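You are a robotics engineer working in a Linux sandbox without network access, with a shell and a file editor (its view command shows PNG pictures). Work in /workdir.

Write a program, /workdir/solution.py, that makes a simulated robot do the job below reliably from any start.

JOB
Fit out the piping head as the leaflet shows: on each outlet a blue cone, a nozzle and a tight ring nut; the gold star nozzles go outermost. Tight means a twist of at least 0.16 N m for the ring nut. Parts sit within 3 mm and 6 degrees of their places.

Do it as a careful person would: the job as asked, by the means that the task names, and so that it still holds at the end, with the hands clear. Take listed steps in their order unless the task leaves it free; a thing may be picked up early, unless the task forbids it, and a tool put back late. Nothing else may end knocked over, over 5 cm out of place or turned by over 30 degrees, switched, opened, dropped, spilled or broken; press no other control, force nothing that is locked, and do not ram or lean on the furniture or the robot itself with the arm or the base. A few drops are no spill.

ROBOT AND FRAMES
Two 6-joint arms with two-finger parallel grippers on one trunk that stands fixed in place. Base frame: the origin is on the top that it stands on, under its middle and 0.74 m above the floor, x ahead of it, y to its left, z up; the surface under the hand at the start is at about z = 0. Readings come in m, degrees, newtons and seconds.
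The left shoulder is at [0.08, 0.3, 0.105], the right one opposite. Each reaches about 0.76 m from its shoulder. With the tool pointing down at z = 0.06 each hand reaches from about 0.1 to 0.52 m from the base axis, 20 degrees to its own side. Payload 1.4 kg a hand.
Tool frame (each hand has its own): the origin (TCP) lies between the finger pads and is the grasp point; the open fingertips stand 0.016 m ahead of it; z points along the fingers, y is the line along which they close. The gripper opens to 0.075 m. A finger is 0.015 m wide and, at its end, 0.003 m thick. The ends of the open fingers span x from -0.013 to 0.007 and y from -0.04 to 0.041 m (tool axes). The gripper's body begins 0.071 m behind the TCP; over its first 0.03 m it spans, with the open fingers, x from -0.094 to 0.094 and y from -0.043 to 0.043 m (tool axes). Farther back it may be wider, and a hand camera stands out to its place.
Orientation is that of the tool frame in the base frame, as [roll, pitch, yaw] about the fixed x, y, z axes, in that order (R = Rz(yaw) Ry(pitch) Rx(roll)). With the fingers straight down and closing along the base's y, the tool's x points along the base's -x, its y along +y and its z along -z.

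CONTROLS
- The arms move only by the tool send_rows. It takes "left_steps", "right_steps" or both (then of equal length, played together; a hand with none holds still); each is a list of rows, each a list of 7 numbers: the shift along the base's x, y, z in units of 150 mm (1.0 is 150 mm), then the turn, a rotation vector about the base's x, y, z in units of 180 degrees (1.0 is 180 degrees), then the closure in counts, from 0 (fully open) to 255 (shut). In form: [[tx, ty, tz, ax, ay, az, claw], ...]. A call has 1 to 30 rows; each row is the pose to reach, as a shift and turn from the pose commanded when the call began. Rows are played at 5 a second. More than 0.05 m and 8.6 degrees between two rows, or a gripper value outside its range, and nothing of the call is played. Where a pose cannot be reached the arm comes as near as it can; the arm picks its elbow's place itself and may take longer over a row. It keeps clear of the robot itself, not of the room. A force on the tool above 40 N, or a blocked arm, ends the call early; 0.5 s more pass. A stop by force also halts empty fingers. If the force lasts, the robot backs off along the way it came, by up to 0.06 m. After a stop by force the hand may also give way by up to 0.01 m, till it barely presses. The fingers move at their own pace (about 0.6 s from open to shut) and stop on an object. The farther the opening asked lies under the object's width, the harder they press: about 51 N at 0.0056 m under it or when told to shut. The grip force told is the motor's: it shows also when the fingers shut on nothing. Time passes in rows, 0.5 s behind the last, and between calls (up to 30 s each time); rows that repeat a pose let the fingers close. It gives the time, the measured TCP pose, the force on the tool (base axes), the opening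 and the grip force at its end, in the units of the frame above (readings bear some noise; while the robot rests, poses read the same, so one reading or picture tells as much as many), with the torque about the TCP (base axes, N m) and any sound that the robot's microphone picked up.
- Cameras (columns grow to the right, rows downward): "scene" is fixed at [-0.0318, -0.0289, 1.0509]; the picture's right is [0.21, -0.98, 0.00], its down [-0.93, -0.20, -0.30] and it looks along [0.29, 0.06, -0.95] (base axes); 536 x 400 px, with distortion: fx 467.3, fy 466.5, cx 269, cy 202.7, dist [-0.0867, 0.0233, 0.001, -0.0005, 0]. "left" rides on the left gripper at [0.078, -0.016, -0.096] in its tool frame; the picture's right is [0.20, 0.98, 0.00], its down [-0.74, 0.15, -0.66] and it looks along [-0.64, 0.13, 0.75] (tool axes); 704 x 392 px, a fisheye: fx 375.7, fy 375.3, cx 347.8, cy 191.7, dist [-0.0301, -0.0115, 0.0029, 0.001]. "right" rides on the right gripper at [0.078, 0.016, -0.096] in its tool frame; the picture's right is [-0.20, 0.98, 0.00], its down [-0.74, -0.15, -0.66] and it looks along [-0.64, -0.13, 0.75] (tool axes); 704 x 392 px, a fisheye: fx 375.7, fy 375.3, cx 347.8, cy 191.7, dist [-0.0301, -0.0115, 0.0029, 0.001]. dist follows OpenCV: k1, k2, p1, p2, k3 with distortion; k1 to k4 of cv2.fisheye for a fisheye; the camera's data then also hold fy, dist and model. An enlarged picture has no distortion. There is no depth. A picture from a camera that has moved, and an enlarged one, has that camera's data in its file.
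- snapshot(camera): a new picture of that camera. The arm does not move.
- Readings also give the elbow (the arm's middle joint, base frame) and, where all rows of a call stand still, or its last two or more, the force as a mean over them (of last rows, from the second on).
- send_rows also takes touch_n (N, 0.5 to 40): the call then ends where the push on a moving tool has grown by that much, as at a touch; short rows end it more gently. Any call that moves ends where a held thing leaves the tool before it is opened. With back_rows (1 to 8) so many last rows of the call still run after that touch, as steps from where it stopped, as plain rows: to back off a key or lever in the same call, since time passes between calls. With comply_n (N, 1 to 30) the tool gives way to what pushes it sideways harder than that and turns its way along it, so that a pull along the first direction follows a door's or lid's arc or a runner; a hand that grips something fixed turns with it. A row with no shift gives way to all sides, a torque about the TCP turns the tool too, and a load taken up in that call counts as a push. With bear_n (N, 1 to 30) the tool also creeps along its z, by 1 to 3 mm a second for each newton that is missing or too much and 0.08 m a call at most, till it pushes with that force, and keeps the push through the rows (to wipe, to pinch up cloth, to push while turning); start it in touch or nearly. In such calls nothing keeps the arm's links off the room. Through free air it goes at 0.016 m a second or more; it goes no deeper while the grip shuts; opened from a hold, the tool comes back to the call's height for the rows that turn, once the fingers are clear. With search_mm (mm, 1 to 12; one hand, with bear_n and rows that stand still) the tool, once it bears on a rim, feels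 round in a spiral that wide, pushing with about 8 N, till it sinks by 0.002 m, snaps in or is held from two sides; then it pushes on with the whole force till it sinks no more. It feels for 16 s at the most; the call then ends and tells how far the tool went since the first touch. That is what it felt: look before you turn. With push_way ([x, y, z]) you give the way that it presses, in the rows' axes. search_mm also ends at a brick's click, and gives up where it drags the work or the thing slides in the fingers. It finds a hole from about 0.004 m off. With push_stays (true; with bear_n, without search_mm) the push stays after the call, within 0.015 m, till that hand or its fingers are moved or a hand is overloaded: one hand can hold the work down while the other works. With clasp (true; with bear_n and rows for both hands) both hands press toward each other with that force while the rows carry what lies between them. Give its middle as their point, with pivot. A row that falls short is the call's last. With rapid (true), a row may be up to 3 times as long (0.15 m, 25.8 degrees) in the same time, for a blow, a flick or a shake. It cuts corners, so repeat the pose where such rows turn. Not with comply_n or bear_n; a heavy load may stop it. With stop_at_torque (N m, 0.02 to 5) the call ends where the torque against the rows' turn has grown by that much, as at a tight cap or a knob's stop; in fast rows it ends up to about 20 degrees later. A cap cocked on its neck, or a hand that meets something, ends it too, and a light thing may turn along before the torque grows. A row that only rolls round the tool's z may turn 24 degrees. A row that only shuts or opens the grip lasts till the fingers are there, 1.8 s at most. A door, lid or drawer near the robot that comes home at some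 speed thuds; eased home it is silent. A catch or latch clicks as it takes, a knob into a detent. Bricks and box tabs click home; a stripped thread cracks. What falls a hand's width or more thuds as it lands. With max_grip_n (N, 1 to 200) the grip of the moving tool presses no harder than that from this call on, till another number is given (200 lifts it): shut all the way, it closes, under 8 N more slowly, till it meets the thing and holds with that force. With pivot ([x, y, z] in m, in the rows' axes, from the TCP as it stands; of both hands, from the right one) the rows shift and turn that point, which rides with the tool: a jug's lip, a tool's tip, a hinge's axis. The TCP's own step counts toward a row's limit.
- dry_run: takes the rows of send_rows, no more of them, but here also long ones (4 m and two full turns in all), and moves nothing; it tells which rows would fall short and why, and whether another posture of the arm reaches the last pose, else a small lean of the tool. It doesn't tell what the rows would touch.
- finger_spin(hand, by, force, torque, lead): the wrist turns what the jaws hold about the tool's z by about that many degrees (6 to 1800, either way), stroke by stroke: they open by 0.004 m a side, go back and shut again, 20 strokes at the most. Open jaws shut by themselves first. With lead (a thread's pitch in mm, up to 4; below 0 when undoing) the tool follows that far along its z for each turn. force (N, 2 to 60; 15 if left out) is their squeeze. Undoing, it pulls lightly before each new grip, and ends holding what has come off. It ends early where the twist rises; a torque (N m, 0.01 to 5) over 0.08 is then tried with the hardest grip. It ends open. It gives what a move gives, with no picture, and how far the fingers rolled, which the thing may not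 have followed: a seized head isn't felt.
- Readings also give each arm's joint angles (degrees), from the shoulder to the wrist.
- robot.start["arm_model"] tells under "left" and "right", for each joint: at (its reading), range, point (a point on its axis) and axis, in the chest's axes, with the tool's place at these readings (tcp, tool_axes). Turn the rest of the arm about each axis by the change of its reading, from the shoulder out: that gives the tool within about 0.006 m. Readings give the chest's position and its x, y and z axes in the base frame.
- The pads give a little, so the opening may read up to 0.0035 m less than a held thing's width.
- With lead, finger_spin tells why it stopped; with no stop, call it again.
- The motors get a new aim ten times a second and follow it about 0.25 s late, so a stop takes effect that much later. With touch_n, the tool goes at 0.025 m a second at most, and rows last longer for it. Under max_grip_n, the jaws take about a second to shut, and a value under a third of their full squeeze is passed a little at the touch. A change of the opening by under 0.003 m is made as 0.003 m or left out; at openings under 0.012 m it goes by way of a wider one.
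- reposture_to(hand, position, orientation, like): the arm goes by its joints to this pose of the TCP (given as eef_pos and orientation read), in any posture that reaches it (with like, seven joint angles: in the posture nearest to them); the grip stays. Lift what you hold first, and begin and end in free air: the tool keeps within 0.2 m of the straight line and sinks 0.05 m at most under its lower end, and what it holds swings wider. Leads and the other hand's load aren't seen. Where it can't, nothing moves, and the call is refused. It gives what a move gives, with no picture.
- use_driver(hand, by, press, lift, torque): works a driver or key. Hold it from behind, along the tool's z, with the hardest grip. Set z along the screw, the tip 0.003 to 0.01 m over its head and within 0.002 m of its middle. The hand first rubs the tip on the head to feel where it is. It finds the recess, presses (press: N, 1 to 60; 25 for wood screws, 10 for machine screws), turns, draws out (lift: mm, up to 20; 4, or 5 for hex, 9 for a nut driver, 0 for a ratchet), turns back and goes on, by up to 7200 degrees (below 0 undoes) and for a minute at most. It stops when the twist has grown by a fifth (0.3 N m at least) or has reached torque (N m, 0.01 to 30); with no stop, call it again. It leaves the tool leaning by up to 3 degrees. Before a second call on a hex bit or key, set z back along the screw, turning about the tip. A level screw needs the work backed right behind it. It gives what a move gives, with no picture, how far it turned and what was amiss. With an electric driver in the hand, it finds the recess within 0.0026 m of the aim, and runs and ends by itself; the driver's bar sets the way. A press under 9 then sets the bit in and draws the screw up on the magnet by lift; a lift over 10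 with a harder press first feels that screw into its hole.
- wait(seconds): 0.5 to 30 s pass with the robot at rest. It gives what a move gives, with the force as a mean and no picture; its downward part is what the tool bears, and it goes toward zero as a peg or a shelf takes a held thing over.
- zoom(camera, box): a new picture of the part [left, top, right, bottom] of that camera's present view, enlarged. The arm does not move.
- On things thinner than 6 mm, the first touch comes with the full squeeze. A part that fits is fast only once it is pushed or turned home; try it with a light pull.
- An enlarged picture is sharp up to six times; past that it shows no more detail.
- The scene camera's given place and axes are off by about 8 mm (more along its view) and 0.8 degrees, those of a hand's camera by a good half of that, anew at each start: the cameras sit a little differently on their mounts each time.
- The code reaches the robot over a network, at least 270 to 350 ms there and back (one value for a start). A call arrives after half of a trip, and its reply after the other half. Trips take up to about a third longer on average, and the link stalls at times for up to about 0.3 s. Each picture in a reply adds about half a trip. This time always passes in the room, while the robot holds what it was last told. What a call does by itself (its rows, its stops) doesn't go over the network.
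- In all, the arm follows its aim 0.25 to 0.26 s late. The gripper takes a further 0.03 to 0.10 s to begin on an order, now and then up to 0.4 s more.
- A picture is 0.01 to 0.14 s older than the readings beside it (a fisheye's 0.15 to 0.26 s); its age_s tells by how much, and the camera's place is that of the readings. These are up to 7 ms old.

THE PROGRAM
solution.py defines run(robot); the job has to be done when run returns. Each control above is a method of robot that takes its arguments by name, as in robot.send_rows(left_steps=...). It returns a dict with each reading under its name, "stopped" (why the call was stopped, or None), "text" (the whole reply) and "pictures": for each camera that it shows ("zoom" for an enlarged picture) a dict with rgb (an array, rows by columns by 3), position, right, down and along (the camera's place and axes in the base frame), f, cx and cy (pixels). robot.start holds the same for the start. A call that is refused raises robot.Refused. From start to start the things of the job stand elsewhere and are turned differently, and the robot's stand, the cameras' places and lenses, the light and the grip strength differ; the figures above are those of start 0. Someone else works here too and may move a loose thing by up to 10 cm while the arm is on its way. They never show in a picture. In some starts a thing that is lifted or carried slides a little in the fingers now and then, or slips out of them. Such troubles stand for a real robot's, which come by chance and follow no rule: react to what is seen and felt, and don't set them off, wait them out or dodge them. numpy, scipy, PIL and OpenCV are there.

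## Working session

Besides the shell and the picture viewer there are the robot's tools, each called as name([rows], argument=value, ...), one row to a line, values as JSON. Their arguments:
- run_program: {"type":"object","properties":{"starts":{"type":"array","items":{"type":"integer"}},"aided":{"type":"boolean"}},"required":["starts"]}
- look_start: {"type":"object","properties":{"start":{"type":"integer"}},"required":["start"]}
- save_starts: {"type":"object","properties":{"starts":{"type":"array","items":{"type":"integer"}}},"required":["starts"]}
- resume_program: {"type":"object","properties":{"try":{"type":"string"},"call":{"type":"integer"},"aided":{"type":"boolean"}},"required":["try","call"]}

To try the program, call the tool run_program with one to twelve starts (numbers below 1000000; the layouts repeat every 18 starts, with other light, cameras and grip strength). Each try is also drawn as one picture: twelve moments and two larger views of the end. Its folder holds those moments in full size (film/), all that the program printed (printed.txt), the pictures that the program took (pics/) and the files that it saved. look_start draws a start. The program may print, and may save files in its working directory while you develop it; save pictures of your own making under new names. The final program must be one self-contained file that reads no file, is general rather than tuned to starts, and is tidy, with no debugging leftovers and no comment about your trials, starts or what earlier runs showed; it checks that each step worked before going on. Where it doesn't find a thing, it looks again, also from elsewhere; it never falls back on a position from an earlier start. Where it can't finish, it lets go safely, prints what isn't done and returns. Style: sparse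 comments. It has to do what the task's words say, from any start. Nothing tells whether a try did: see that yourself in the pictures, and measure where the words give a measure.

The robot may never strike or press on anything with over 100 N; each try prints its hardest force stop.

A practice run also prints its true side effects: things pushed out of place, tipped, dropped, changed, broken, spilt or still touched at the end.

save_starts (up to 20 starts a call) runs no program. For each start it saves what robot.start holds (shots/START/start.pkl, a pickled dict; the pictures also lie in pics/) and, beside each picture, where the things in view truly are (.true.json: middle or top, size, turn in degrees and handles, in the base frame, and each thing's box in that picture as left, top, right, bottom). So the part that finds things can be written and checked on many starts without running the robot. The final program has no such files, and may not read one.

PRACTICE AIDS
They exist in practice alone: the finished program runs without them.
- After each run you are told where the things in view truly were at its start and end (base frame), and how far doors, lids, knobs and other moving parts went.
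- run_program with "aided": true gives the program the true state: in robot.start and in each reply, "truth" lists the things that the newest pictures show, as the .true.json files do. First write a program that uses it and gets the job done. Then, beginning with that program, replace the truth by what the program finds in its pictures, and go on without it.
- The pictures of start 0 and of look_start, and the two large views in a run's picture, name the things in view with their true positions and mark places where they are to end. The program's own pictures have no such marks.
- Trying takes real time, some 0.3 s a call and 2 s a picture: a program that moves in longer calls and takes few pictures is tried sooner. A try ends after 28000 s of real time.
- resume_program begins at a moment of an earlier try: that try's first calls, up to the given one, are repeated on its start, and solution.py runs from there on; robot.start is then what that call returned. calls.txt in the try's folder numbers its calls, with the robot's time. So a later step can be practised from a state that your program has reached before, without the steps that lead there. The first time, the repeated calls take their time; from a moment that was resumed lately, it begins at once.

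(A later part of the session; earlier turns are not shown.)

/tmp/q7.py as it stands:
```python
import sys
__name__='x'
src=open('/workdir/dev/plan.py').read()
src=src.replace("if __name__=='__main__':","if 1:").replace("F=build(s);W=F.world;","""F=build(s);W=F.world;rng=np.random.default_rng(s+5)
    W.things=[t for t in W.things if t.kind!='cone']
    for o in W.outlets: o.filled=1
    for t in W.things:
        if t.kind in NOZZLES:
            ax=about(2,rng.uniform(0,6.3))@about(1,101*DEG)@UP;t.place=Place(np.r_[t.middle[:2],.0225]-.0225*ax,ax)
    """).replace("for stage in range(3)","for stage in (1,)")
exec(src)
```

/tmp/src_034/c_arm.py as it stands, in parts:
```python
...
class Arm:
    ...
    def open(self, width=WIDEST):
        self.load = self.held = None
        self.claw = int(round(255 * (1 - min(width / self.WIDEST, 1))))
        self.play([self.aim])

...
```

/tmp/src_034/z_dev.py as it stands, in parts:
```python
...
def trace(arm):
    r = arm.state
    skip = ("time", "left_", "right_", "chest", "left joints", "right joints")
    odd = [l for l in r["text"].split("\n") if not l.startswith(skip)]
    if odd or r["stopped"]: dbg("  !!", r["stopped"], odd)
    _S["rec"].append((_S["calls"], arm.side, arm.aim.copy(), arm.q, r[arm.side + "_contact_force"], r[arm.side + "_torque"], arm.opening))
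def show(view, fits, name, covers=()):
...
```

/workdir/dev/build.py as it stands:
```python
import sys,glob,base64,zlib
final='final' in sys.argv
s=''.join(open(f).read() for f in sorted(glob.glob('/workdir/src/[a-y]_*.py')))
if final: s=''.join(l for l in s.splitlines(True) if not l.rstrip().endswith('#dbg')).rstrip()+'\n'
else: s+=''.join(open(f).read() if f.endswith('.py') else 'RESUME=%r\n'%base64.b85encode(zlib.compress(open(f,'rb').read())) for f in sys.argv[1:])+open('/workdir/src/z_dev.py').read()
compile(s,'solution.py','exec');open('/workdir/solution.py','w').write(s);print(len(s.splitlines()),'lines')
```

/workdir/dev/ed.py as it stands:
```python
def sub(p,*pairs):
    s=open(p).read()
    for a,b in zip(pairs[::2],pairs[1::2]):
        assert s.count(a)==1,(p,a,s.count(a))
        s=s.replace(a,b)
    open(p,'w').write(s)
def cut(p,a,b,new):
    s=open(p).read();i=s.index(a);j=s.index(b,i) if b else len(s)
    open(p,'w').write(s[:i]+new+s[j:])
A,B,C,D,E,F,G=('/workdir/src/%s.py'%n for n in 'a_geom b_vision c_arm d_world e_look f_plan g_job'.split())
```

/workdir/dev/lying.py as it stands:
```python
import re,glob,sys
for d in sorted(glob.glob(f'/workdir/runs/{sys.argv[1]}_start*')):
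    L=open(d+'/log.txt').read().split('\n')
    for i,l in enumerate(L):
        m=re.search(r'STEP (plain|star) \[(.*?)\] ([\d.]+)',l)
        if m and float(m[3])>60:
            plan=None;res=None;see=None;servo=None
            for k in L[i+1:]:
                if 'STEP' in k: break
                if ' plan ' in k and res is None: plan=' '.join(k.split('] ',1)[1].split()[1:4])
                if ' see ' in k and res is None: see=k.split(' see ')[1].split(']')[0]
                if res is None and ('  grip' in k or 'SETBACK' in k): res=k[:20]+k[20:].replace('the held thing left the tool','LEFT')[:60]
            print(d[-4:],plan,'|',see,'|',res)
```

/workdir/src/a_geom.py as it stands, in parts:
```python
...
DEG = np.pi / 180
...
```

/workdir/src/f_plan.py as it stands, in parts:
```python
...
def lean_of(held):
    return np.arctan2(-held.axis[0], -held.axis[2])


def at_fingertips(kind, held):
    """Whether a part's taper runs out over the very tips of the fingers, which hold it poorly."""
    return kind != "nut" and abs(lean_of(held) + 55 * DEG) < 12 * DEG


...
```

run_program(starts=[1021,1016,1009,1012,1015,1023,1028,1022], aided=true)

```text
start 1021: the program ran to its end; ended at 1300 s after 729 calls; force stops 0; side effects: none; picture: runs/035_start1021/film.png
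truly, at the start (base frame, m): piping head middle [0.263, 0.073, 0.036], turned -90.0 degrees; blue cone middle [0.287, 0.419, 0.027], turned 91.0 degrees; star nozzle middle [0.48, 0.285, 0.035], turned 68.0 degrees; blue cone middle [0.228, 0.404, 0.027], turned -117.0 degrees; plain nozzle middle [0.383, -0.089, 0.035], turned -63.0 degrees; blue cone middle [0.173, -0.104, 0.015], turned 98.0 degrees; plain nozzle middle [0.43, 0.274, 0.035], turned -5.0 degrees; blue cone middle [0.254, -0.279, 0.027], turned -152.0 degrees; star nozzle middle [0.478, -0.06, 0.035], turned -106.0 degrees; ring nut middle [0.462, 0.373, 0.021], turned 131.0 degrees; ring nut middle [0.345, 0.283, 0.021], turned -127.0 degrees; ring nut middle [0.349, 0.117, 0.021], turned 168.0 degrees; ring nut middle [0.364, -0.306, 0.021], turned -28.0 degrees; piping head leaflet middle [0.624, 0.026, 0.133], turned -90.0 degrees; nozzle board middle [0.338, 0.073, 0.011], turned -90.0 degrees
truly, at the end (base frame, m): piping head middle [0.263, 0.073, 0.036], turned -90.0 degrees; star nozzle middle [0.263, 0.177, 0.086], turned 48.0 degrees; plain nozzle middle [0.264, 0.109, 0.086], turned -131.0 degrees; blue cone middle [0.264, 0.038, 0.065], turned 165.0 degrees; plain nozzle middle [0.265, 0.038, 0.086], turned 168.0 degrees; blue cone middle [0.263, -0.032, 0.065], turned -113.0 degrees; star nozzle middle [0.263, -0.031, 0.086], turned -99.0 degrees; ring nut middle [0.462, 0.373, 0.021], turned 131.0 degrees; ring nut middle [0.345, 0.283, 0.021], turned -127.0 degrees; ring nut middle [0.349, 0.117, 0.021], turned 168.0 degrees; ring nut middle [0.364, -0.306, 0.021], turned -28.0 degrees
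Setback: the right hand did not get down to the plain
Setback: practice drop plain
Setback: practice drop plain
Setback: practice drop star
Setback: the left hand did not get down to the plain
Setback: the left arm stopped: stopped in row 2 (left hand): the held thing left the tool; the commanded pose is now the measured one
Setback: a star lies otherwise than it seemed
Setback: a plain is not where it was seen
Not done: outlet 1 from the left lacks: ring nut; outlet 2 from the left lacks: ring nut; outlet 3 from the left lacks: ring nut; outlet 4 from the left lacks: ring nut

start 1016: the program ran to its end; ended at 1311 s after 742 calls; force stops 0; side effects: none; picture: runs/035_start1016/film.png
truly, at the start (base frame, m): piping head middle [0.254, -0.013, 0.036], turned -88.0 degrees; blue cone middle [0.287, 0.288, 0.027], turned -164.0 degrees; star nozzle middle [0.357, 0.055, 0.035], turned 14.0 degrees; blue cone middle [0.171, -0.123, 0.015], turned 138.0 degrees; plain nozzle middle [0.394, -0.187, 0.035], turned -16.0 degrees; blue cone middle [0.272, -0.227, 0.027], turned -88.0 degrees; plain nozzle middle [0.466, 0.074, 0.035], turned 165.0 degrees; blue cone middle [0.13, -0.125, 0.014], turned 151.0 degrees; star nozzle middle [0.478, -0.034, 0.035], turned 177.0 degrees; ring nut middle [0.367, 0.369, 0.021], turned 118.0 degrees; ring nut middle [0.322, 0.205, 0.021], turned 173.0 degrees; ring nut middle [0.37, -0.056, 0.021], turned -50.0 degrees; ring nut middle [0.402, -0.287, 0.021], turned -13.0 degrees; nozzle board middle [0.329, -0.01, 0.011], turned -88.0 degrees; piping head leaflet middle [0.61, -0.009, 0.133], turned -89.0 degrees
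truly, at the end (base frame, m): piping head middle [0.254, -0.013, 0.036], turned -88.0 degrees; blue cone middle [0.25, 0.092, 0.065], turned 152.0 degrees; star nozzle middle [0.251, 0.093, 0.086], turned 123.0 degrees; blue cone middle [0.255, -0.048, 0.065], turned -172.0 degrees; plain nozzle middle [0.255, -0.048, 0.086], turned -41.0 degrees; blue cone middle [0.258, -0.117, 0.065], turned -64.0 degrees; plain nozzle middle [0.252, 0.022, 0.086], turned 82.0 degrees; blue cone middle [0.252, 0.022, 0.065], turned 33.0 degrees; star nozzle middle [0.258, -0.117, 0.086], turned -171.0 degrees; ring nut middle [0.367, 0.369, 0.021], turned 118.0 degrees; ring nut middle [0.322, 0.205, 0.021], turned 173.0 degrees; ring nut middle [0.37, -0.056, 0.021], turned -50.0 degrees; ring nut middle [0.402, -0.287, 0.021], turned -13.0 degrees
Setback: practice drop star
Setback: practice drop plain
Setback: a plain is not where it was seen
Setback: practice drop plain
Setback: a star lies otherwise than it seemed
Setback: a star is not where it was seen
Setback: the left hand did not get down to the plain
Not done: outlet 1 from the left lacks: ring nut; outlet 2 from the left lacks: ring nut; outlet 3 from the left lacks: ring nut; outlet 4 from the left lacks: ring nut

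start 1009: the program ran to its end; ended at 997 s after 554 calls; force stops 0; side effects: none; picture: runs/035_start1009/film.png
truly, at the start (base frame, m): piping head middle [0.216, -0.049, 0.036], turned -90.0 degrees; blue cone middle [0.238, 0.311, 0.027], turned -151.0 degrees; star nozzle middle [0.352, 0.012, 0.035], turned 24.0 degrees; blue cone middle [0.159, 0.169, 0.027], turned -127.0 degrees; plain nozzle middle [0.416, -0.107, 0.035], turned 54.0 degrees; blue cone middle [0.222, -0.292, 0.027], turned 56.0 degrees; plain nozzle middle [0.358, 0.146, 0.035], turned -4.0 degrees; blue cone middle [0.127, -0.175, 0.015], turned -16.0 degrees; star nozzle middle [0.417, -0.03, 0.035], turned 50.0 degrees; ring nut middle [0.396, 0.211, 0.021], turned 35.0 degrees; ring nut middle [0.416, 0.069, 0.021], turned 15.0 degrees; ring nut middle [0.32, -0.133, 0.021], turned -161.0 degrees; ring nut middle [0.273, -0.42, 0.021], turned 175.0 degrees; nozzle board middle [0.291, -0.049, 0.011], turned -90.0 degrees; piping head leaflet middle [0.567, 0.003, 0.133], turned -88.0 degrees
truly, at the end (base frame, m): piping head middle [0.216, -0.049, 0.036], turned -90.0 degrees; blue cone middle [0.216, 0.055, 0.065], turned 130.0 degrees; star nozzle middle [0.217, 0.055, 0.086], turned -170.0 degrees; blue cone middle [0.216, -0.015, 0.065], turned 130.0 degrees; plain nozzle middle [0.215, -0.084, 0.086], turned 71.0 degrees; plain nozzle middle [0.215, -0.015, 0.086], turned 62.0 degrees; blue cone middle [0.216, -0.084, 0.065], turned -147.0 degrees; star nozzle middle [0.216, -0.153, 0.086], turned 37.0 degrees; ring nut middle [0.396, 0.211, 0.021], turned 35.0 degrees; ring nut middle [0.416, 0.069, 0.021], turned 15.0 degrees; ring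 nut middle [0.32, -0.133, 0.021], turned -161.0 degrees; ring nut middle [0.273, -0.42, 0.021], turned 175.0 degrees
Setback: a cone is not where it was seen
Setback: practice drop star
Setback: practice drop plain
Setback: practice drop plain
Setback: a plain is not where it was seen
Setback: a star is not where it was seen
Not done: outlet 1 from the left lacks: ring nut; outlet 2 from the left lacks: ring nut; outlet 3 from the left lacks: ring nut; outlet 4 from the left lacks: ring nut

start 1012: the program ran to its end; ended at 2201 s after 1202 calls; force stops 0; side effects: head nozzle on the floor; picture: runs/035_start1012/film.png
truly, at the start (base frame, m): piping head middle [0.226, 0.101, 0.036], turned -90.0 degrees; star nozzle middle [0.367, 0.048, 0.035], turned -178.0 degrees; plain nozzle middle [0.393, -0.084, 0.035], turned -28.0 degrees; blue cone middle [0.153, 0.025, 0.027], turned 15.0 degrees; plain nozzle middle [0.398, 0.287, 0.035], turned -9.0 degrees; blue cone middle [0.251, -0.206, 0.027], turned -108.0 degrees; star nozzle middle [0.425, 0.235, 0.035], turned 124.0 degrees; ring nut middle [0.369, 0.384, 0.021], turned -80.0 degrees; ring nut middle [0.349, 0.178, 0.021], turned 39.0 degrees; ring nut middle [0.315, 0.013, 0.021], turned -3.0 degrees; ring nut middle [0.343, -0.3, 0.017], turned -33.0 degrees; nozzle board middle [0.301, 0.101, 0.011], turned -90.0 degrees; piping head leaflet middle [0.565, 0.08, 0.133], turned -90.0 degrees
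truly, at the end (base frame, m): piping head middle [0.226, 0.101, 0.036], turned -90.0 degrees; star nozzle middle [0.227, -0.005, 0.086], turned -136.0 degrees; plain nozzle middle [0.226, 0.136, 0.086], turned -80.0 degrees; blue cone middle [0.358, 0.1, 0.027], turned 102.0 degrees; plain nozzle middle [0.516, -0.874, -0.729], turned 132.0 degrees; star nozzle middle [0.226, 0.206, 0.086], turned 97.0 degrees; ring nut middle [0.225, 0.206, 0.065], turned 128.0 degrees; ring nut middle [0.351, 0.183, 0.021], turned 40.0 degrees; ring nut middle [0.226, 0.136, 0.06], turned 2.0 degrees; nozzle board middle [0.301, 0.101, 0.011], turned -90.0 degrees; piping head leaflet middle [0.565, 0.08, 0.133], turned -90.0 degrees
Setback: practice drop star
Setback: practice drop plain
Setback: practice drop plain
Setback: the right arm stopped: stopped in row 1 (right hand): the held thing left the tool; the commanded pose is now the measured one
Setback: a plain is not where it was seen
Setback: something has come in the way of a plain
Setback: the right arm stopped: stopped in row 9 (right hand): the held thing left the tool; the commanded pose is now the measured one
~~~~~~~~~~~~~~^^^^^^^^^^^^^
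  File "solution.py", line 1918, in locate_nut
    view = arm.close_up(guess.at(14 * MM), 40 * MM)
  File "solution.py", line 948, in close_up
    return self.view(self.robot.zoom(camera=self.side, box=box)["pictures"]["zoom"])
                     ~~~~~~~~~~~~~~~^^^^^^^^^^^^^^^^^^^^^^^^^^^
  File "solution.py", line 2199, in call
    if _S["t"] - _S.setdefault("t0", self.start.get("time", 0)) > CAP: raise RuntimeError("dev time cap")
                                                                       ^^^^^^^^^^^^^^^^^^^^^^^^^^^^^^^^^^
RuntimeError: dev time cap

start 1015: the program ran to its end; ended at 2202 s after 1220 calls; force stops 0; side effects: none; picture: runs/035_start1015/film.png
truly, at the start (base frame, m): piping head middle [0.172, -0.04, 0.035], turned -113.0 degrees; blue cone middle [0.221, 0.291, 0.027], turned 42.0 degrees; star nozzle middle [0.343, -0.155, 0.035], turned -144.0 degrees; blue cone middle [0.189, 0.223, 0.027], turned -55.0 degrees; plain nozzle middle [0.378, -0.212, 0.035], turned -11.0 degrees; blue cone middle [0.267, -0.244, 0.027], turned -90.0 degrees; plain nozzle middle [0.466, 0.17, 0.035], turned 47.0 degrees; blue cone middle [0.298, -0.317, 0.027], turned 134.0 degrees; star nozzle middle [0.33, 0.164, 0.035], turned 12.0 degrees; ring nut middle [0.396, 0.347, 0.021], turned 69.0 degrees; ring nut middle [0.469, 0.084, 0.021], turned -12.0 degrees; ring nut middle [0.352, 0.018, 0.021], turned 0.0 degrees; ring nut middle [0.444, -0.313, 0.021], turned -129.0 degrees; nozzle board middle [0.334, -0.029, 0.011], turned -90.0 degrees; piping head leaflet middle [0.613, -0.015, 0.133], turned -90.0 degrees
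truly, at the end (base frame, m): piping head middle [0.171, -0.039, 0.035], turned -113.0 degrees; star nozzle middle [0.124, -0.136, 0.08], turned -110.0 degrees; plain nozzle middle [0.178, -0.007, 0.085], turned 40.0 degrees; plain nozzle middle [0.508, 0.142, 0.011], turned 93.0 degrees; star nozzle middle [0.206, 0.057, 0.088], turned -42.0 degrees; ring nut middle [0.209, 0.058, 0.063], turned 42.0 degrees; ring nut middle [0.128, -0.136, 0.054], turned -80.0 degrees; ring nut middle [0.182, -0.007, 0.06], turned -2.0 degrees; ring nut middle [0.444, -0.313, 0.021], turned -129.0 degrees; piping head leaflet middle [0.613, -0.015, 0.133], turned -90.0 degrees; nozzle board middle [0.335, -0.029, 0.011], turned -90.0 degrees
Setback: practice drop star
Setback: practice drop plain
Setback: practice drop plain
Setback: a plain is not where it was seen
Setback: no way to grasp a plain was found
Setback: no way to grasp a plain was found
Setback: no way to grasp a plain was found
Setback: no way to grasp a plain was found
Setback: no way to grasp a plain was found
Setback: no way to grasp a plain was found
~^^
  File "solution.py", line 924, in open
    self.play([self.aim])
    ~~~~~~~~~^^^^^^^^^^^^
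  File "solution.py", line 819, in play
    self.state = self.robot.send_rows(**{self.side + "_steps": self.rows(rows)}, **options)
                 ~~~~~~~~~~~~~~~~~~~~^^^^^^^^^^^^^^^^^^^^^^^^^^^^^^^^^^^^^^^^^^^^^^^^^^^^^^
  File "solution.py", line 2199, in call
    if _S["t"] - _S.setdefault("t0", self.start.get("time", 0)) > CAP: raise RuntimeError("dev time cap")
                                                                       ^^^^^^^^^^^^^^^^^^^^^^^^^^^^^^^^^^
RuntimeError: dev time cap

start 1023: the program ran to its end; ended at 1581 s after 879 calls; force stops 0; side effects: none; picture: runs/035_start1023/film.png
truly, at the start (base frame, m): piping head middle [0.26, -0.02, 0.036], turned -90.0 degrees; blue cone middle [0.168, 0.25, 0.015], turned -69.0 degrees; star nozzle middle [0.481, -0.135, 0.035], turned -54.0 degrees; blue cone middle [0.144, 0.034, 0.013], turned -142.0 degrees; plain nozzle middle [0.475, -0.073, 0.035], turned 8.0 degrees; blue cone middle [0.262, -0.263, 0.027], turned -123.0 degrees; plain nozzle middle [0.414, -0.174, 0.035], turned 74.0 degrees; blue cone middle [0.138, -0.106, 0.013], turned -154.0 degrees; star nozzle middle [0.387, 0.073, 0.035], turned -55.0 degrees; ring nut middle [0.371, 0.317, 0.021], turned -177.0 degrees; ring nut middle [0.454, 0.015, 0.021], turned 17.0 degrees; ring nut middle [0.351, -0.174, 0.021], turned 147.0 degrees; ring nut middle [0.406, -0.327, 0.021], turned -86.0 degrees; nozzle board middle [0.335, -0.02, 0.011], turned -90.0 degrees; piping head leaflet middle [0.62, -0.04, 0.133], turned -91.0 degrees
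truly, at the end (base frame, m): piping head middle [0.26, -0.02, 0.036], turned -90.0 degrees; blue cone middle [0.26, 0.085, 0.065], turned 70.0 degrees; star nozzle middle [0.26, 0.085, 0.086], turned -80.0 degrees; plain nozzle middle [0.26, 0.014, 0.086], turned 102.0 degrees; blue cone middle [0.26, -0.125, 0.065], turned -158.0 degrees; plain nozzle middle [0.261, -0.055, 0.086], turned 63.0 degrees; star nozzle middle [0.261, -0.125, 0.086], turned 63.0 degrees; ring nut middle [0.371, 0.317, 0.021], turned -177.0 degrees; ring nut middle [0.454, 0.015, 0.021], turned 17.0 degrees; ring nut middle [0.351, -0.174, 0.021], turned 147.0 degrees; ring nut middle [0.406, -0.327, 0.021], turned -86.0 degrees
Setback: practice drop star
Setback: practice drop plain
Setback: practice drop plain
Setback: a star is not where it was seen
Setback: the left hand did not get down to the plain
Setback: the left arm stopped: stopped in row 2 (left hand): the held thing left the tool; the commanded pose is now the measured one
Setback: a star is not where it was seen
Setback: the right hand did not get down to the plain
Setback: the right hand cannot get a plain onto an outlet with this grip
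Setback: a star is not where it was seen
Not done: outlet 1 from the left lacks: ring nut; outlet 2 from the left lacks: ring nut; outlet 3 from the left lacks: ring nut; outlet 4 from the left lacks: ring nut

start 1028: the program ran to its end; ended at 2201 s after 1184 calls; force stops 0; side effects: none; picture: runs/035_start1028/film.png
truly, at the start (base frame, m): piping head middle [0.144, 0.057, 0.036], turned 89.0 degrees; blue cone middle [0.19, 0.318, 0.027], turned -21.0 degrees; star nozzle middle [0.389, 0.112, 0.035], turned -119.0 degrees; blue cone middle [0.217, 0.057, 0.027], turned 170.0 degrees; plain nozzle middle [0.321, -0.122, 0.035], turned 25.0 degrees; blue cone middle [0.198, -0.269, 0.027], turned 148.0 degrees; plain nozzle middle [0.373, -0.06, 0.035], turned 37.0 degrees; blue cone middle [0.24, -0.029, 0.027], turned -8.0 degrees; star nozzle middle [0.411, -0.118, 0.035], turned 167.0 degrees; ring nut middle [0.302, 0.351, 0.021], turned -147.0 degrees; ring nut middle [0.37, 0.172, 0.021], turned -178.0 degrees; ring nut middle [0.361, 0.023, 0.021], turned -15.0 degrees; ring nut middle [0.405, -0.347, 0.021], turned 48.0 degrees; nozzle board middle [0.286, -0.029, 0.011], turned -91.0 degrees; piping head leaflet middle [0.563, -0.026, 0.133], turned -88.0 degrees
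truly, at the end (base frame, m): piping head middle [0.144, 0.057, 0.036], turned 89.0 degrees; star nozzle middle [0.145, 0.162, 0.086], turned 172.0 degrees; blue cone middle [0.267, 0.102, 0.027], turned 6.0 degrees; plain nozzle middle [0.459, 0.214, 0.01], turned -11.0 degrees; blue cone middle [0.142, -0.048, 0.065], turned 149.0 degrees; plain nozzle middle [0.143, 0.022, 0.086], turned 70.0 degrees; blue cone middle [0.144, 0.022, 0.065], turned -31.0 degrees; star nozzle middle [0.143, -0.048, 0.086], turned -122.0 degrees; ring nut middle [0.146, 0.162, 0.06], turned 137.0 degrees; ring nut middle [0.144, 0.022, 0.06], turned 114.0 degrees; ring nut middle [0.142, -0.048, 0.06], turned 20.0 degrees; ring nut middle [0.405, -0.347, 0.021], turned 48.0 degrees; nozzle board middle [0.286, -0.029, 0.011], turned -91.0 degrees; piping head leaflet middle [0.563, -0.026, 0.133], turned -88.0 degrees
Setback: practice drop plain
Setback: practice drop star
Setback: a plain is not where it was seen
Setback: practice drop plain
Setback: no way to grasp a plain was found
Setback: no way to grasp a plain was found
Setback: no way to grasp a plain was found
Setback: no way to grasp a plain was found
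Setback: no way to grasp a plain was found
Setback: a plain is not where it was seen
Setback: a plain is not where it was seen
~^^
  File "solution.py", line 924, in open
    self.play([self.aim])
    ~~~~~~~~~^^^^^^^^^^^^
  File "solution.py", line 819, in play
    self.state = self.robot.send_rows(**{self.side + "_steps": self.rows(rows)}, **options)
                 ~~~~~~~~~~~~~~~~~~~~^^^^^^^^^^^^^^^^^^^^^^^^^^^^^^^^^^^^^^^^^^^^^^^^^^^^^^
  File "solution.py", line 2199, in call
    if _S["t"] - _S.setdefault("t0", self.start.get("time", 0)) > CAP: raise RuntimeError("dev time cap")
                                                                       ^^^^^^^^^^^^^^^^^^^^^^^^^^^^^^^^^^
RuntimeError: dev time cap

start 1022: the program ran to its end; ended at 1095 s after 605 calls; force stops 0; side effects: none; picture: runs/035_start1022/film.png
truly, at the start (base frame, m): piping head middle [0.21, -0.02, 0.036], turned -90.0 degrees; star nozzle middle [0.345, -0.142, 0.035], turned 172.0 degrees; blue cone middle [0.087, 0.072, 0.013], turned -103.0 degrees; plain nozzle middle [0.402, -0.014, 0.035], turned -41.0 degrees; blue cone middle [0.2, -0.309, 0.027], turned 37.0 degrees; plain nozzle middle [0.38, 0.094, 0.035], turned 122.0 degrees; blue cone middle [0.111, -0.152, 0.015], turned 166.0 degrees; star nozzle middle [0.299, -0.203, 0.035], turned -35.0 degrees; ring nut middle [0.28, 0.286, 0.021], turned -139.0 degrees; ring nut middle [0.415, 0.172, 0.021], turned -154.0 degrees; ring nut middle [0.369, -0.24, 0.021], turned -111.0 degrees; ring nut middle [0.3, -0.402, 0.021], turned -159.0 degrees; piping head leaflet middle [0.56, -0.053, 0.133], turned -90.0 degrees; nozzle board middle [0.285, -0.02, 0.011], turned -90.0 degrees
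truly, at the end (base frame, m): piping head middle [0.21, -0.02, 0.036], turned -90.0 degrees; blue cone middle [0.21, 0.085, 0.065], turned 177.0 degrees; star nozzle middle [0.211, -0.125, 0.086], turned -173.0 degrees; blue cone middle [0.21, 0.015, 0.065], turned 51.0 degrees; plain nozzle middle [0.211, -0.056, 0.086], turned -20.0 degrees; blue cone middle [0.21, -0.125, 0.065], turned 36.0 degrees; plain nozzle middle [0.211, 0.016, 0.086], turned -144.0 degrees; blue cone middle [0.211, -0.055, 0.065], turned -153.0 degrees; star nozzle middle [0.21, 0.084, 0.086], turned 81.0 degrees; ring nut middle [0.28, 0.286, 0.021], turned -139.0 degrees; ring nut middle [0.415, 0.172, 0.021], turned -154.0 degrees; ring nut middle [0.369, -0.24, 0.021], turned -111.0 degrees; ring nut middle [0.3, -0.402, 0.021], turned -159.0 degrees
Setback: a star is not where it was seen
Setback: practice drop star
Setback: practice drop plain
Setback: practice drop plain
Setback: a plain is not where it was seen
Not done: outlet 1 from the left lacks: ring nut; outlet 2 from the left lacks: ring nut; outlet 3 from the left lacks: ring nut; outlet 4 from the left lacks: ring nut
```

```bash
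cd /workdir && cp /tmp/sol_final2.py solution.py && python3 dev/lying.py 035 | cut -c1-150; grep -E "  new|STEP|SETBACK|DROP|  grip" runs/035_start1012/log.txt | cut -c1-130 | sed -n '/DROP star/,$p' | head -50
```

```text
1009 right lean 72.0 | star 0.53 1.0 0.29 [325.4 -28.1  23.1 | [420 738s]   grip 0.58 0.95 change [ 1.5  0.2 -0.1] 0.14 w 22.1
1009 right lean 72.0 | plain 0.69 1.0 0.59 [353.4  40.7  22.7 | [498 895s]   grip 0.67 0.96 change [0.6 1.7 1. ] 0.37 w 21.8
1012 right lean -114.0 | plain 0.8 1.0 0.76 [342.   93.3  22.4 | [531 866s]   grip 0.85 0.79 change [-1.9  1.5  0.3] 2.38 w 27.8
1012 right lean 54.0 | plain 0.78 1.0 0.71 [ 187.8 -139.8   23.2 | [564 935s]   grip 0.82 0.89 change [-2.2 -4.4  0.6] 0.9 w 21.7
1012 left lean -72.0 | plain 0.81 1.0 0.71 [317.1  98.2  22.7 | [745 1294s]   grip 0.72 0.69 change [-1.  -2.3 -1.6] 2.4 w 23.5
1012 right lean 72.0 | plain 0.72 1.0 0.64 [349.  129.7  21.5 | [800 1407s] SETBACK something has come in the way of a plain
1012 right lean -90.0 | plain 0.71 1.0 0.62 [345.7 130.4  21.4 | [821 1453s]   grip 0.79 0.64 change [-1.7 -5.7  0.3] 2.27 w 22.9
1012 right lean 54.0 | plain 0.78 1.0 0.68 [ 187.6 -142.7   24.1 | [856 1528s]   grip 0.38 0.89 change [-0.2 -6.5  0.4] 1.99 w 20.6
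1015 right lean 108.0 | plain 0.63 1.0 0.6 [ 425.2 -163.3   21.6 | [389 646s]   grip 0.54 0.91 change [-0.6 -0.2 -0.6] 0.72 w 21.2
1015 right lean 54.0 | plain 0.67 1.0 0.54 [ 243.2 -367.9   21.4 | [430 731s]   grip 0.65 0.84 change [-2.  -1.  -0.1] 0.87 w 21.0
1015 None | None | [454 771s] SETBACK no way to grasp a plain was found
1015 None | None | [479 821s] SETBACK no way to grasp a plain was found
1015 None | None | [499 860s] SETBACK no way to grasp a plain was found
1015 None | None | [507 884s] SETBACK no way to grasp a plain was found
1015 None | None | [543 947s] SETBACK no way to grasp a plain was found
1015 None | None | [1125 1993s] SETBACK no way to grasp a plain was found
1016 left lean -72.0 | star 0.72 1.0 0.6 [368.7  20.8  24.7 | [498 846s] SETBACK a star lies otherwise than it seemed
1016 right lean -90.0 | star 0.7 1.0 0.59 [367.2  19.1  23.3 | [526 902s]   grip 0.74 0.61 change [ 1.7  0.4 -0.6] 0.91 w 23.5
1016 right lean 54.0 | None | [546 941s] SETBACK a star is not where it was seen
1016 right lean 54.0 | star 0.51 1.0 0.38 [ 243.4 -352.7   22.9 | [577 1000s]   grip 0.53 0.94 change [ 0.8  0.3 -0.6] 2.62 w 21.7
1016 left lean -108.0 | plain 0.82 1.0 0.77 [ 410.3 -108.6   23.7 | [622 1087s] SETBACK the left hand did not get down to the plain
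1016 right lean 108.0 | plain 0.59 1.0 0.56 [ 413.7 -109.2   21.3 | [648 1138s]   grip 0.53 0.98 change [ 1.4 -0.4  0.1] 0.25 w 21.5
1016 left lean 66.0 | plain 0.73 1.0 0.67 [346.3  15.6  23.  | [683 1206s]   grip 0.64 0.95 change [ 0.6 -1.5  0.8] 1.07 w 21.2
1021 left lean 108.0 | plain 0.61 1.0 0.55 [473.6 214.7  21.8 | [402 680s]   grip 0.57 0.98 change [0.3 1.  0.1] 0.71 w 21.2
1021 left lean 54.0 | plain 0.79 1.0 0.76 [236.8 409.4  22.6 | [429 732s] SETBACK the left hand did not get down to the plain
1021 left lean 54.0 | plain 0.78 1.0 0.77 [236.1 410.6  22.9 | [454 774s]   grip 0.77 0.82 change [ 3.6 -0.8  3.9] 0.27 w 17.2
1021 left lean -72.0 | star 0.7 1.0 0.61 [491.1 280.2  36.1 | [502 888s] SETBACK a star lies otherwise than it seemed
1021 left lean -72.0 | None | [553 972s] SETBACK a plain is not where it was seen
1021 left lean -72.0 | plain 0.8 1.0 0.77 [445.   16.8  24.6 | [602 1086s]   grip 0.76 0.67 change [1.9 0.2 0.4] 0.45 w 23.0
1021 left lean -72.0 | plain 0.78 1.0 0.76 [377.5  87.2  23.5 | [676 1209s]   grip 0.79 0.65 change [ 1.1 -1.1  0.1] 1.12 w 22.8
1022 right lean 96.0 | star 0.55 1.0 0.46 [ 292.  -148.6   23.5 | [432 768s]   grip 0.53 0.98 change [-1.3  1.3  1.3] 1.23 w 22.6
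1022 right lean 54.0 | star 0.5 1.0 0.39 [ 175.  -352.5   23.6 | [461 823s]   grip 0.57 0.95 change [-1.9  0.   0.2] 1.07 w 22.3
1022 right lean -114.0 | plain 0.78 1.0 0.76 [372.7  30.6  22.5 | [506 902s]   grip 0.78 0.88 change [ 0.9  0.4 -1. ] 2.59 w 28.1
1022 right lean 78.0 | plain 0.63 1.0 0.55 [ 172.8 -354.2   22.4 | [538 965s]   grip 0.64 0.98 change [-1.2 -0.8  0.4] 2.84 w 22.4
1023 left lean 108.0 | plain 0.6 1.0 0.52 [412.6  60.9  21.7 | [426 778s]   grip 0.56 0.99 change [-0.4 -0.8 -0.1] 0.34 w 21.5
1023 left lean 54.0 | plain 0.67 1.0 0.59 [231.1 320.5  22.6 | [453 822s] SETBACK the left hand did not get down to the plain
1023 left lean 54.0 | plain 0.65 1.0 0.56 [231.  319.9  23.5 | [476 860s] SETBACK the left arm stopped: stopped in row 2 (left hand): LEFT; the
1023 left lean 108.0 | None | [500 910s] SETBACK a star is not where it was seen
1023 right lean 114.0 | star 0.54 1.0 0.47 [366.3  25.2  24.1 | [523 959s]   grip 0.51 0.98 change [ 1.7  2.7 -0.6] 1.11 w 21.8
1023 right lean 54.0 | star 0.63 1.0 0.53 [ 241.  -358.4   23.4 | [552 1006s]   grip 0.6 0.98 change [0.1 0.9 1. ] 2.01 w 23.0
1023 right lean 108.0 | plain 0.62 1.0 0.59 [ 456.  -123.5   21.6 | [594 1076s]   grip 0.54 0.97 change [-0.1 -0.5  0.3] 0.29 w 20.7
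1023 right lean 54.0 | plain 0.73 1.0 0.69 [ 241.1 -358.3   22.2 | [621 1128s] SETBACK the right hand did not get down to the plain
1023 right lean 54.0 | plain 0.75 1.0 0.71 [ 241.1 -357.8   22.3 | [646 1167s]   grip 0.61 0.89 change [3.1 1.9 0.8] 11.27 w 19.1
1023 left lean -72.0 | plain 0.7 1.0 0.65 [238.4 314.8  24.6 | [723 1292s]   grip 0.68 0.69 change [ 0.5  1.7 -1.2] 2.48 w 23.0
1023 left lean 114.0 | None | [787 1405s] SETBACK a star is not where it was seen
1023 right lean 96.0 | star 0.44 1.0 0.34 [ 516.8 -127.4   19.2 | [821 1475s]   grip 0.54 0.97 change [ 0.2  0.4 -0. ] 0.97 w 22.2
1023 right lean 54.0 | star 0.55 1.0 0.37 [ 349.3 -362.5   20.7 | [854 1536s]   grip 0.61 0.95 change [ 1.8 -0.9  0.8] 2.36 w 21.8
1028 left lean 78.0 | plain 0.73 1.0 0.66 [277.4  10.5  21.2 | [388 645s]   grip 0.63 0.97 change [ 0.1 -0.8  0.7] 0.68 w 21.6
1028 None | None | [455 760s] SETBACK no way to grasp a plain was found
1028 None | None | [473 800s] SETBACK no way to grasp a plain was found
1028 None | None | [481 824s] SETBACK no way to grasp a plain was found
1028 None | None | [489 848s] SETBACK no way to grasp a plain was found
1028 None | None | [496 871s] SETBACK no way to grasp a plain was found
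[351 543s] DROP star at [354.7  35.  115.3]
[353 550s] SETBACK practice drop star
[362 560s]   new star [355.2  36.4  32.4] [-0.1 -0.   1. ] 0.47
[362 560s] STEP star [355.2  36.4  32.4] 5.79 to 3
[380 600s]   grip 0.7 0.82 change [-0.1  0.7 -0.7] 0.59 w 22.3
[384 608s]   grip 0.73 0.82 change [ 0.2  0.  -0.7] 0.68 w 22.3
[388 612s]   grip 0.73 0.82 change [-0. -0.  0.] 0.03 w 22.3
[400 628s] STEP star [420.5 233.5  34.2] 0.0 to 0
[417 660s]   grip 0.65 0.82 change [ 0.2 -0.2 -1.1] 0.41 w 22.3
[421 667s]   grip 0.68 0.82 change [-0.1  0.   0.1] 0.76 w 22.3
[424 670s]   grip 0.71 0.82 change [ 0.1 -0.  -0.1] 0.68 w 22.3
[437 686s] STEP plain [396.1 286.4  34.3] 0.0 to 1
[454 711s]   grip 0.73 0.87 change [-0.5  0.3 -1.1] 0.02 w 21.7
[456 715s] DROP plain at [306.8 148.2 138.6]
[458 723s] SETBACK practice drop plain
[467 731s]   new plain [343.8 126.4  22.7] [ 0.8 -0.5 -0.2] 0.59
[467 731s] STEP plain [389.4 -83.5  34.3] 0.0 to 2
[488 772s]   grip 0.83 0.87 change [ 0.3 -0.8 -1.4] 0.09 w 22.3
[490 775s] DROP plain at [299.2  35.3 150.1]
[492 783s] SETBACK practice drop plain
[515 826s]   new plain [342.2  93.4  24.3] [-0.7  0.7 -0.2] 0.59
[515 826s] STEP plain [342.2  93.4  24.3] 101.34 to 1
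[531 866s]   grip 0.85 0.79 change [-1.9  1.5  0.3] 2.38 w 27.8
[534 874s]   grip 0.84 0.79 change [-0.  0. -0.] 0.09 w 27.8
[544 888s] STEP plain [ 189.5 -140.5   24.7] 101.34 to 2
[564 935s]   grip 0.82 0.89 change [-2.2 -4.4  0.6] 0.9 w 21.7
[569 956s]   grip 0.72 0.88 change [-0.1 -0.   0.2] 0.07 w 21.7
[573 960s]   grip 0.72 0.89 change [ 0.1  0.  -0.1] 0.07 w 21.7
[578 966s] SETBACK the right arm stopped: stopped in row 1 (right hand): the held thing left the tool; the commanded pose is now t
[623 1042s]   new nut [ 90.4 257.5  44.5] [-1.  -0.   0.2] 0.76
[710 1202s]   new plain [313.1  11.3  37.6] [-0.1 -0.   1. ] 0.42
[710 1202s] STEP plain [313.1  11.3  37.6] 4.62 to 2
[717 1227s] SETBACK a plain is not where it was seen
[726 1244s]   new plain [315.2  98.4  24.2] [-0.9 -0.3 -0.2] 0.74
[726 1244s] STEP plain [315.2  98.4  24.2] 100.94 to 1
[745 1294s]   grip 0.72 0.69 change [-1.  -2.3 -1.6] 2.4 w 23.5
[749 1307s]   grip 0.78 0.69 change [-0.1  0.   0. ] 0.07 w 23.5
[759 1322s] STEP plain [184.5 441.8  35.1] 0.0 to 1
[776 1348s]   grip 0.78 0.88 change [ 0.2  0.8 -0.4] 1.14 w 21.5
[780 1358s]   grip 0.76 0.88 change [-0.   0.   0.1] 0.05 w 21.5
[783 1361s]   grip 0.75 0.88 change [ 0.1  0.  -0.1] 0.05 w 21.5
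[793 1375s] STEP plain [343.8 125.8  22.3] 102.24 to 2
[799 1407s]   new cone [355.8  99.9  25.7] [-0.8 -0.   0.6] 0.71
[800 1407s] SETBACK something has come in the way of a plain
[802 1412s] STEP plain [347.4 128.6  20.8] 102.19 to 2
[821 1453s]   grip 0.79 0.64 change [-1.7 -5.7  0.3] 2.27 w 22.9
[825 1465s]   grip 0.83 0.64 change [-0.1 -0.   0.1] 0.09 w 22.9
[836 1480s] STEP plain [ 187.9 -141.9   24.9] 101.3 to 2
[856 1528s]   grip 0.38 0.89 change [-0.2 -6.5  0.4] 1.99 w 20.6
[861 1550s]   grip 0.74 0.86 change [-1.   1.6  1.4] 2.2 w 20.6
```

```bash
cd /workdir && export OMP_NUM_THREADS=1 OPENBLAS_NUM_THREADS=1 && python3 - <<'E'
exec(open('/workdir/dev/ed.py').read())
sub(F,'''    return kind != "nut" and abs(lean_of(held) + 55 * DEG) < 12 * DEG
''','''    return kind != "nut" and (-69 < lean_of(held) / DEG < -45 or 45 < lean_of(held) / DEG < 63)
''')
E
(timeout 500 python3 /tmp/q7.py 1 3 9 15 16 > /tmp/a.txt &  timeout 500 python3 dev/plan.py 1 4 6 8 11 14 15 17 > /tmp/b.txt; wait); cat /tmp/a.txt | sed 's/([^)]*)//g'; echo; sed 's/([^)]*)//g' /tmp/b.txt
```

```text
1 [sL-72>22] sL6 [pL-72>22] pL6 [pL-72>22] pL12 [sR66>11] sR6 53s
3 [pL-72>22] pL6 [sL-72>22] sL6 [pR102>101] [pL66>22] pL6 [sR-72>22] sR0 55s
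9 [sL102>100] [sL66>11] sL6 [pR-72>22] pR6 [sL108>100] [pR72>22] pL6 [sL66>11] sR6 71s
15 [sL-96>100] [sL66>11] sL6 [pR102>101] [pR66>11] pL6 [pR-72>22] pR6 [sR66>11] sR6 62s
16 [pR-72>22] pR6 [sL78>22] sR6 [sR66>11] sL6 [pR-72>22] pR6 61s

1 cL6 cR6 cL6 cR-42 sL6 pR6 pL6 sR12 nR12 nL12 nL12 nR12 28s
4 cL6 cR6 [cL90>55] cR18 [cL84>55] cL18 sL6 sL6 pL6 pR12 nL12 nL12 nL12 nR12 55s
6 cR6 cR6 cL6 [cR120>66] cL-12 sL6 sR12 pL18 pR24 nR12 nL12 nR12 nL12 39s
8 cR6 cL6 cR6 [cL-90>55] cR-18 sL6 pR6 pL12 sR18 nR12 nL12 nR12 nL12 41s
11 cR6 cR6 cL6 [cL102>55] cR24 pR6 pR12 sL12 sL18 nR12 nR12 nL12 nR12 37s
14 cR6 cR6 [cL-96>66] cL18 sR6 pR12 sR12 nR12 nL12 nL12 31s
15 cR6 [cR-72>55] cR18 [cL-78>55] cL18 sL6 sR12 pR12 nR12 nL12 nL12 39s
17 cR0 cR-6 cL6 cR18 pR6 sL6 sR0 pL18 nR12 nL18 nR0 nR-18 23s
```

```bash
cd /workdir && python3 dev/build.py final && python3 dev/lint.py | head -3 && cp solution.py /tmp/sol_final3.py && rm -rf /tmp/src_final3 && cp -r src /tmp/src_final3 && head -24 solution.py && grep -c "dbg\|show(\|checkpoint\|trace(" solution.py; python3 -c "
import importlib.util as u
s=u.spec_from_file_location('s','/workdir/solution.py');m=u.module_from_spec(s);s.loader.exec_module(m);print(m.run)"; rm -rf __pycache__; df -h /workdir | tail -1
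```

```text
2115 lines
long [] trailing []
leftovers []
unused ['run']
"""Fits cones, nozzles and ring nuts to the piping head, guided by the hand cameras."""
import contextlib
import itertools
import re

import cv2
import numpy as np
from scipy.optimize import linear_sum_assignment
from scipy.spatial.transform import Rotation

MM = 1e-3
DEG = np.pi / 180
UP = np.array([0.0, 0.0, 1.0])
norm = np.linalg.norm


# ---------------------------------------------------------------- geometry

def unit(v):
    v = np.asarray(v, float)
    return v / (norm(v, axis=-1, keepdims=True) + 1e-12)


def cross(a, b):
0
<function run at 0x7fb08ca57ba0>
/dev/vda        252G  6.4G   75G   8% /
```

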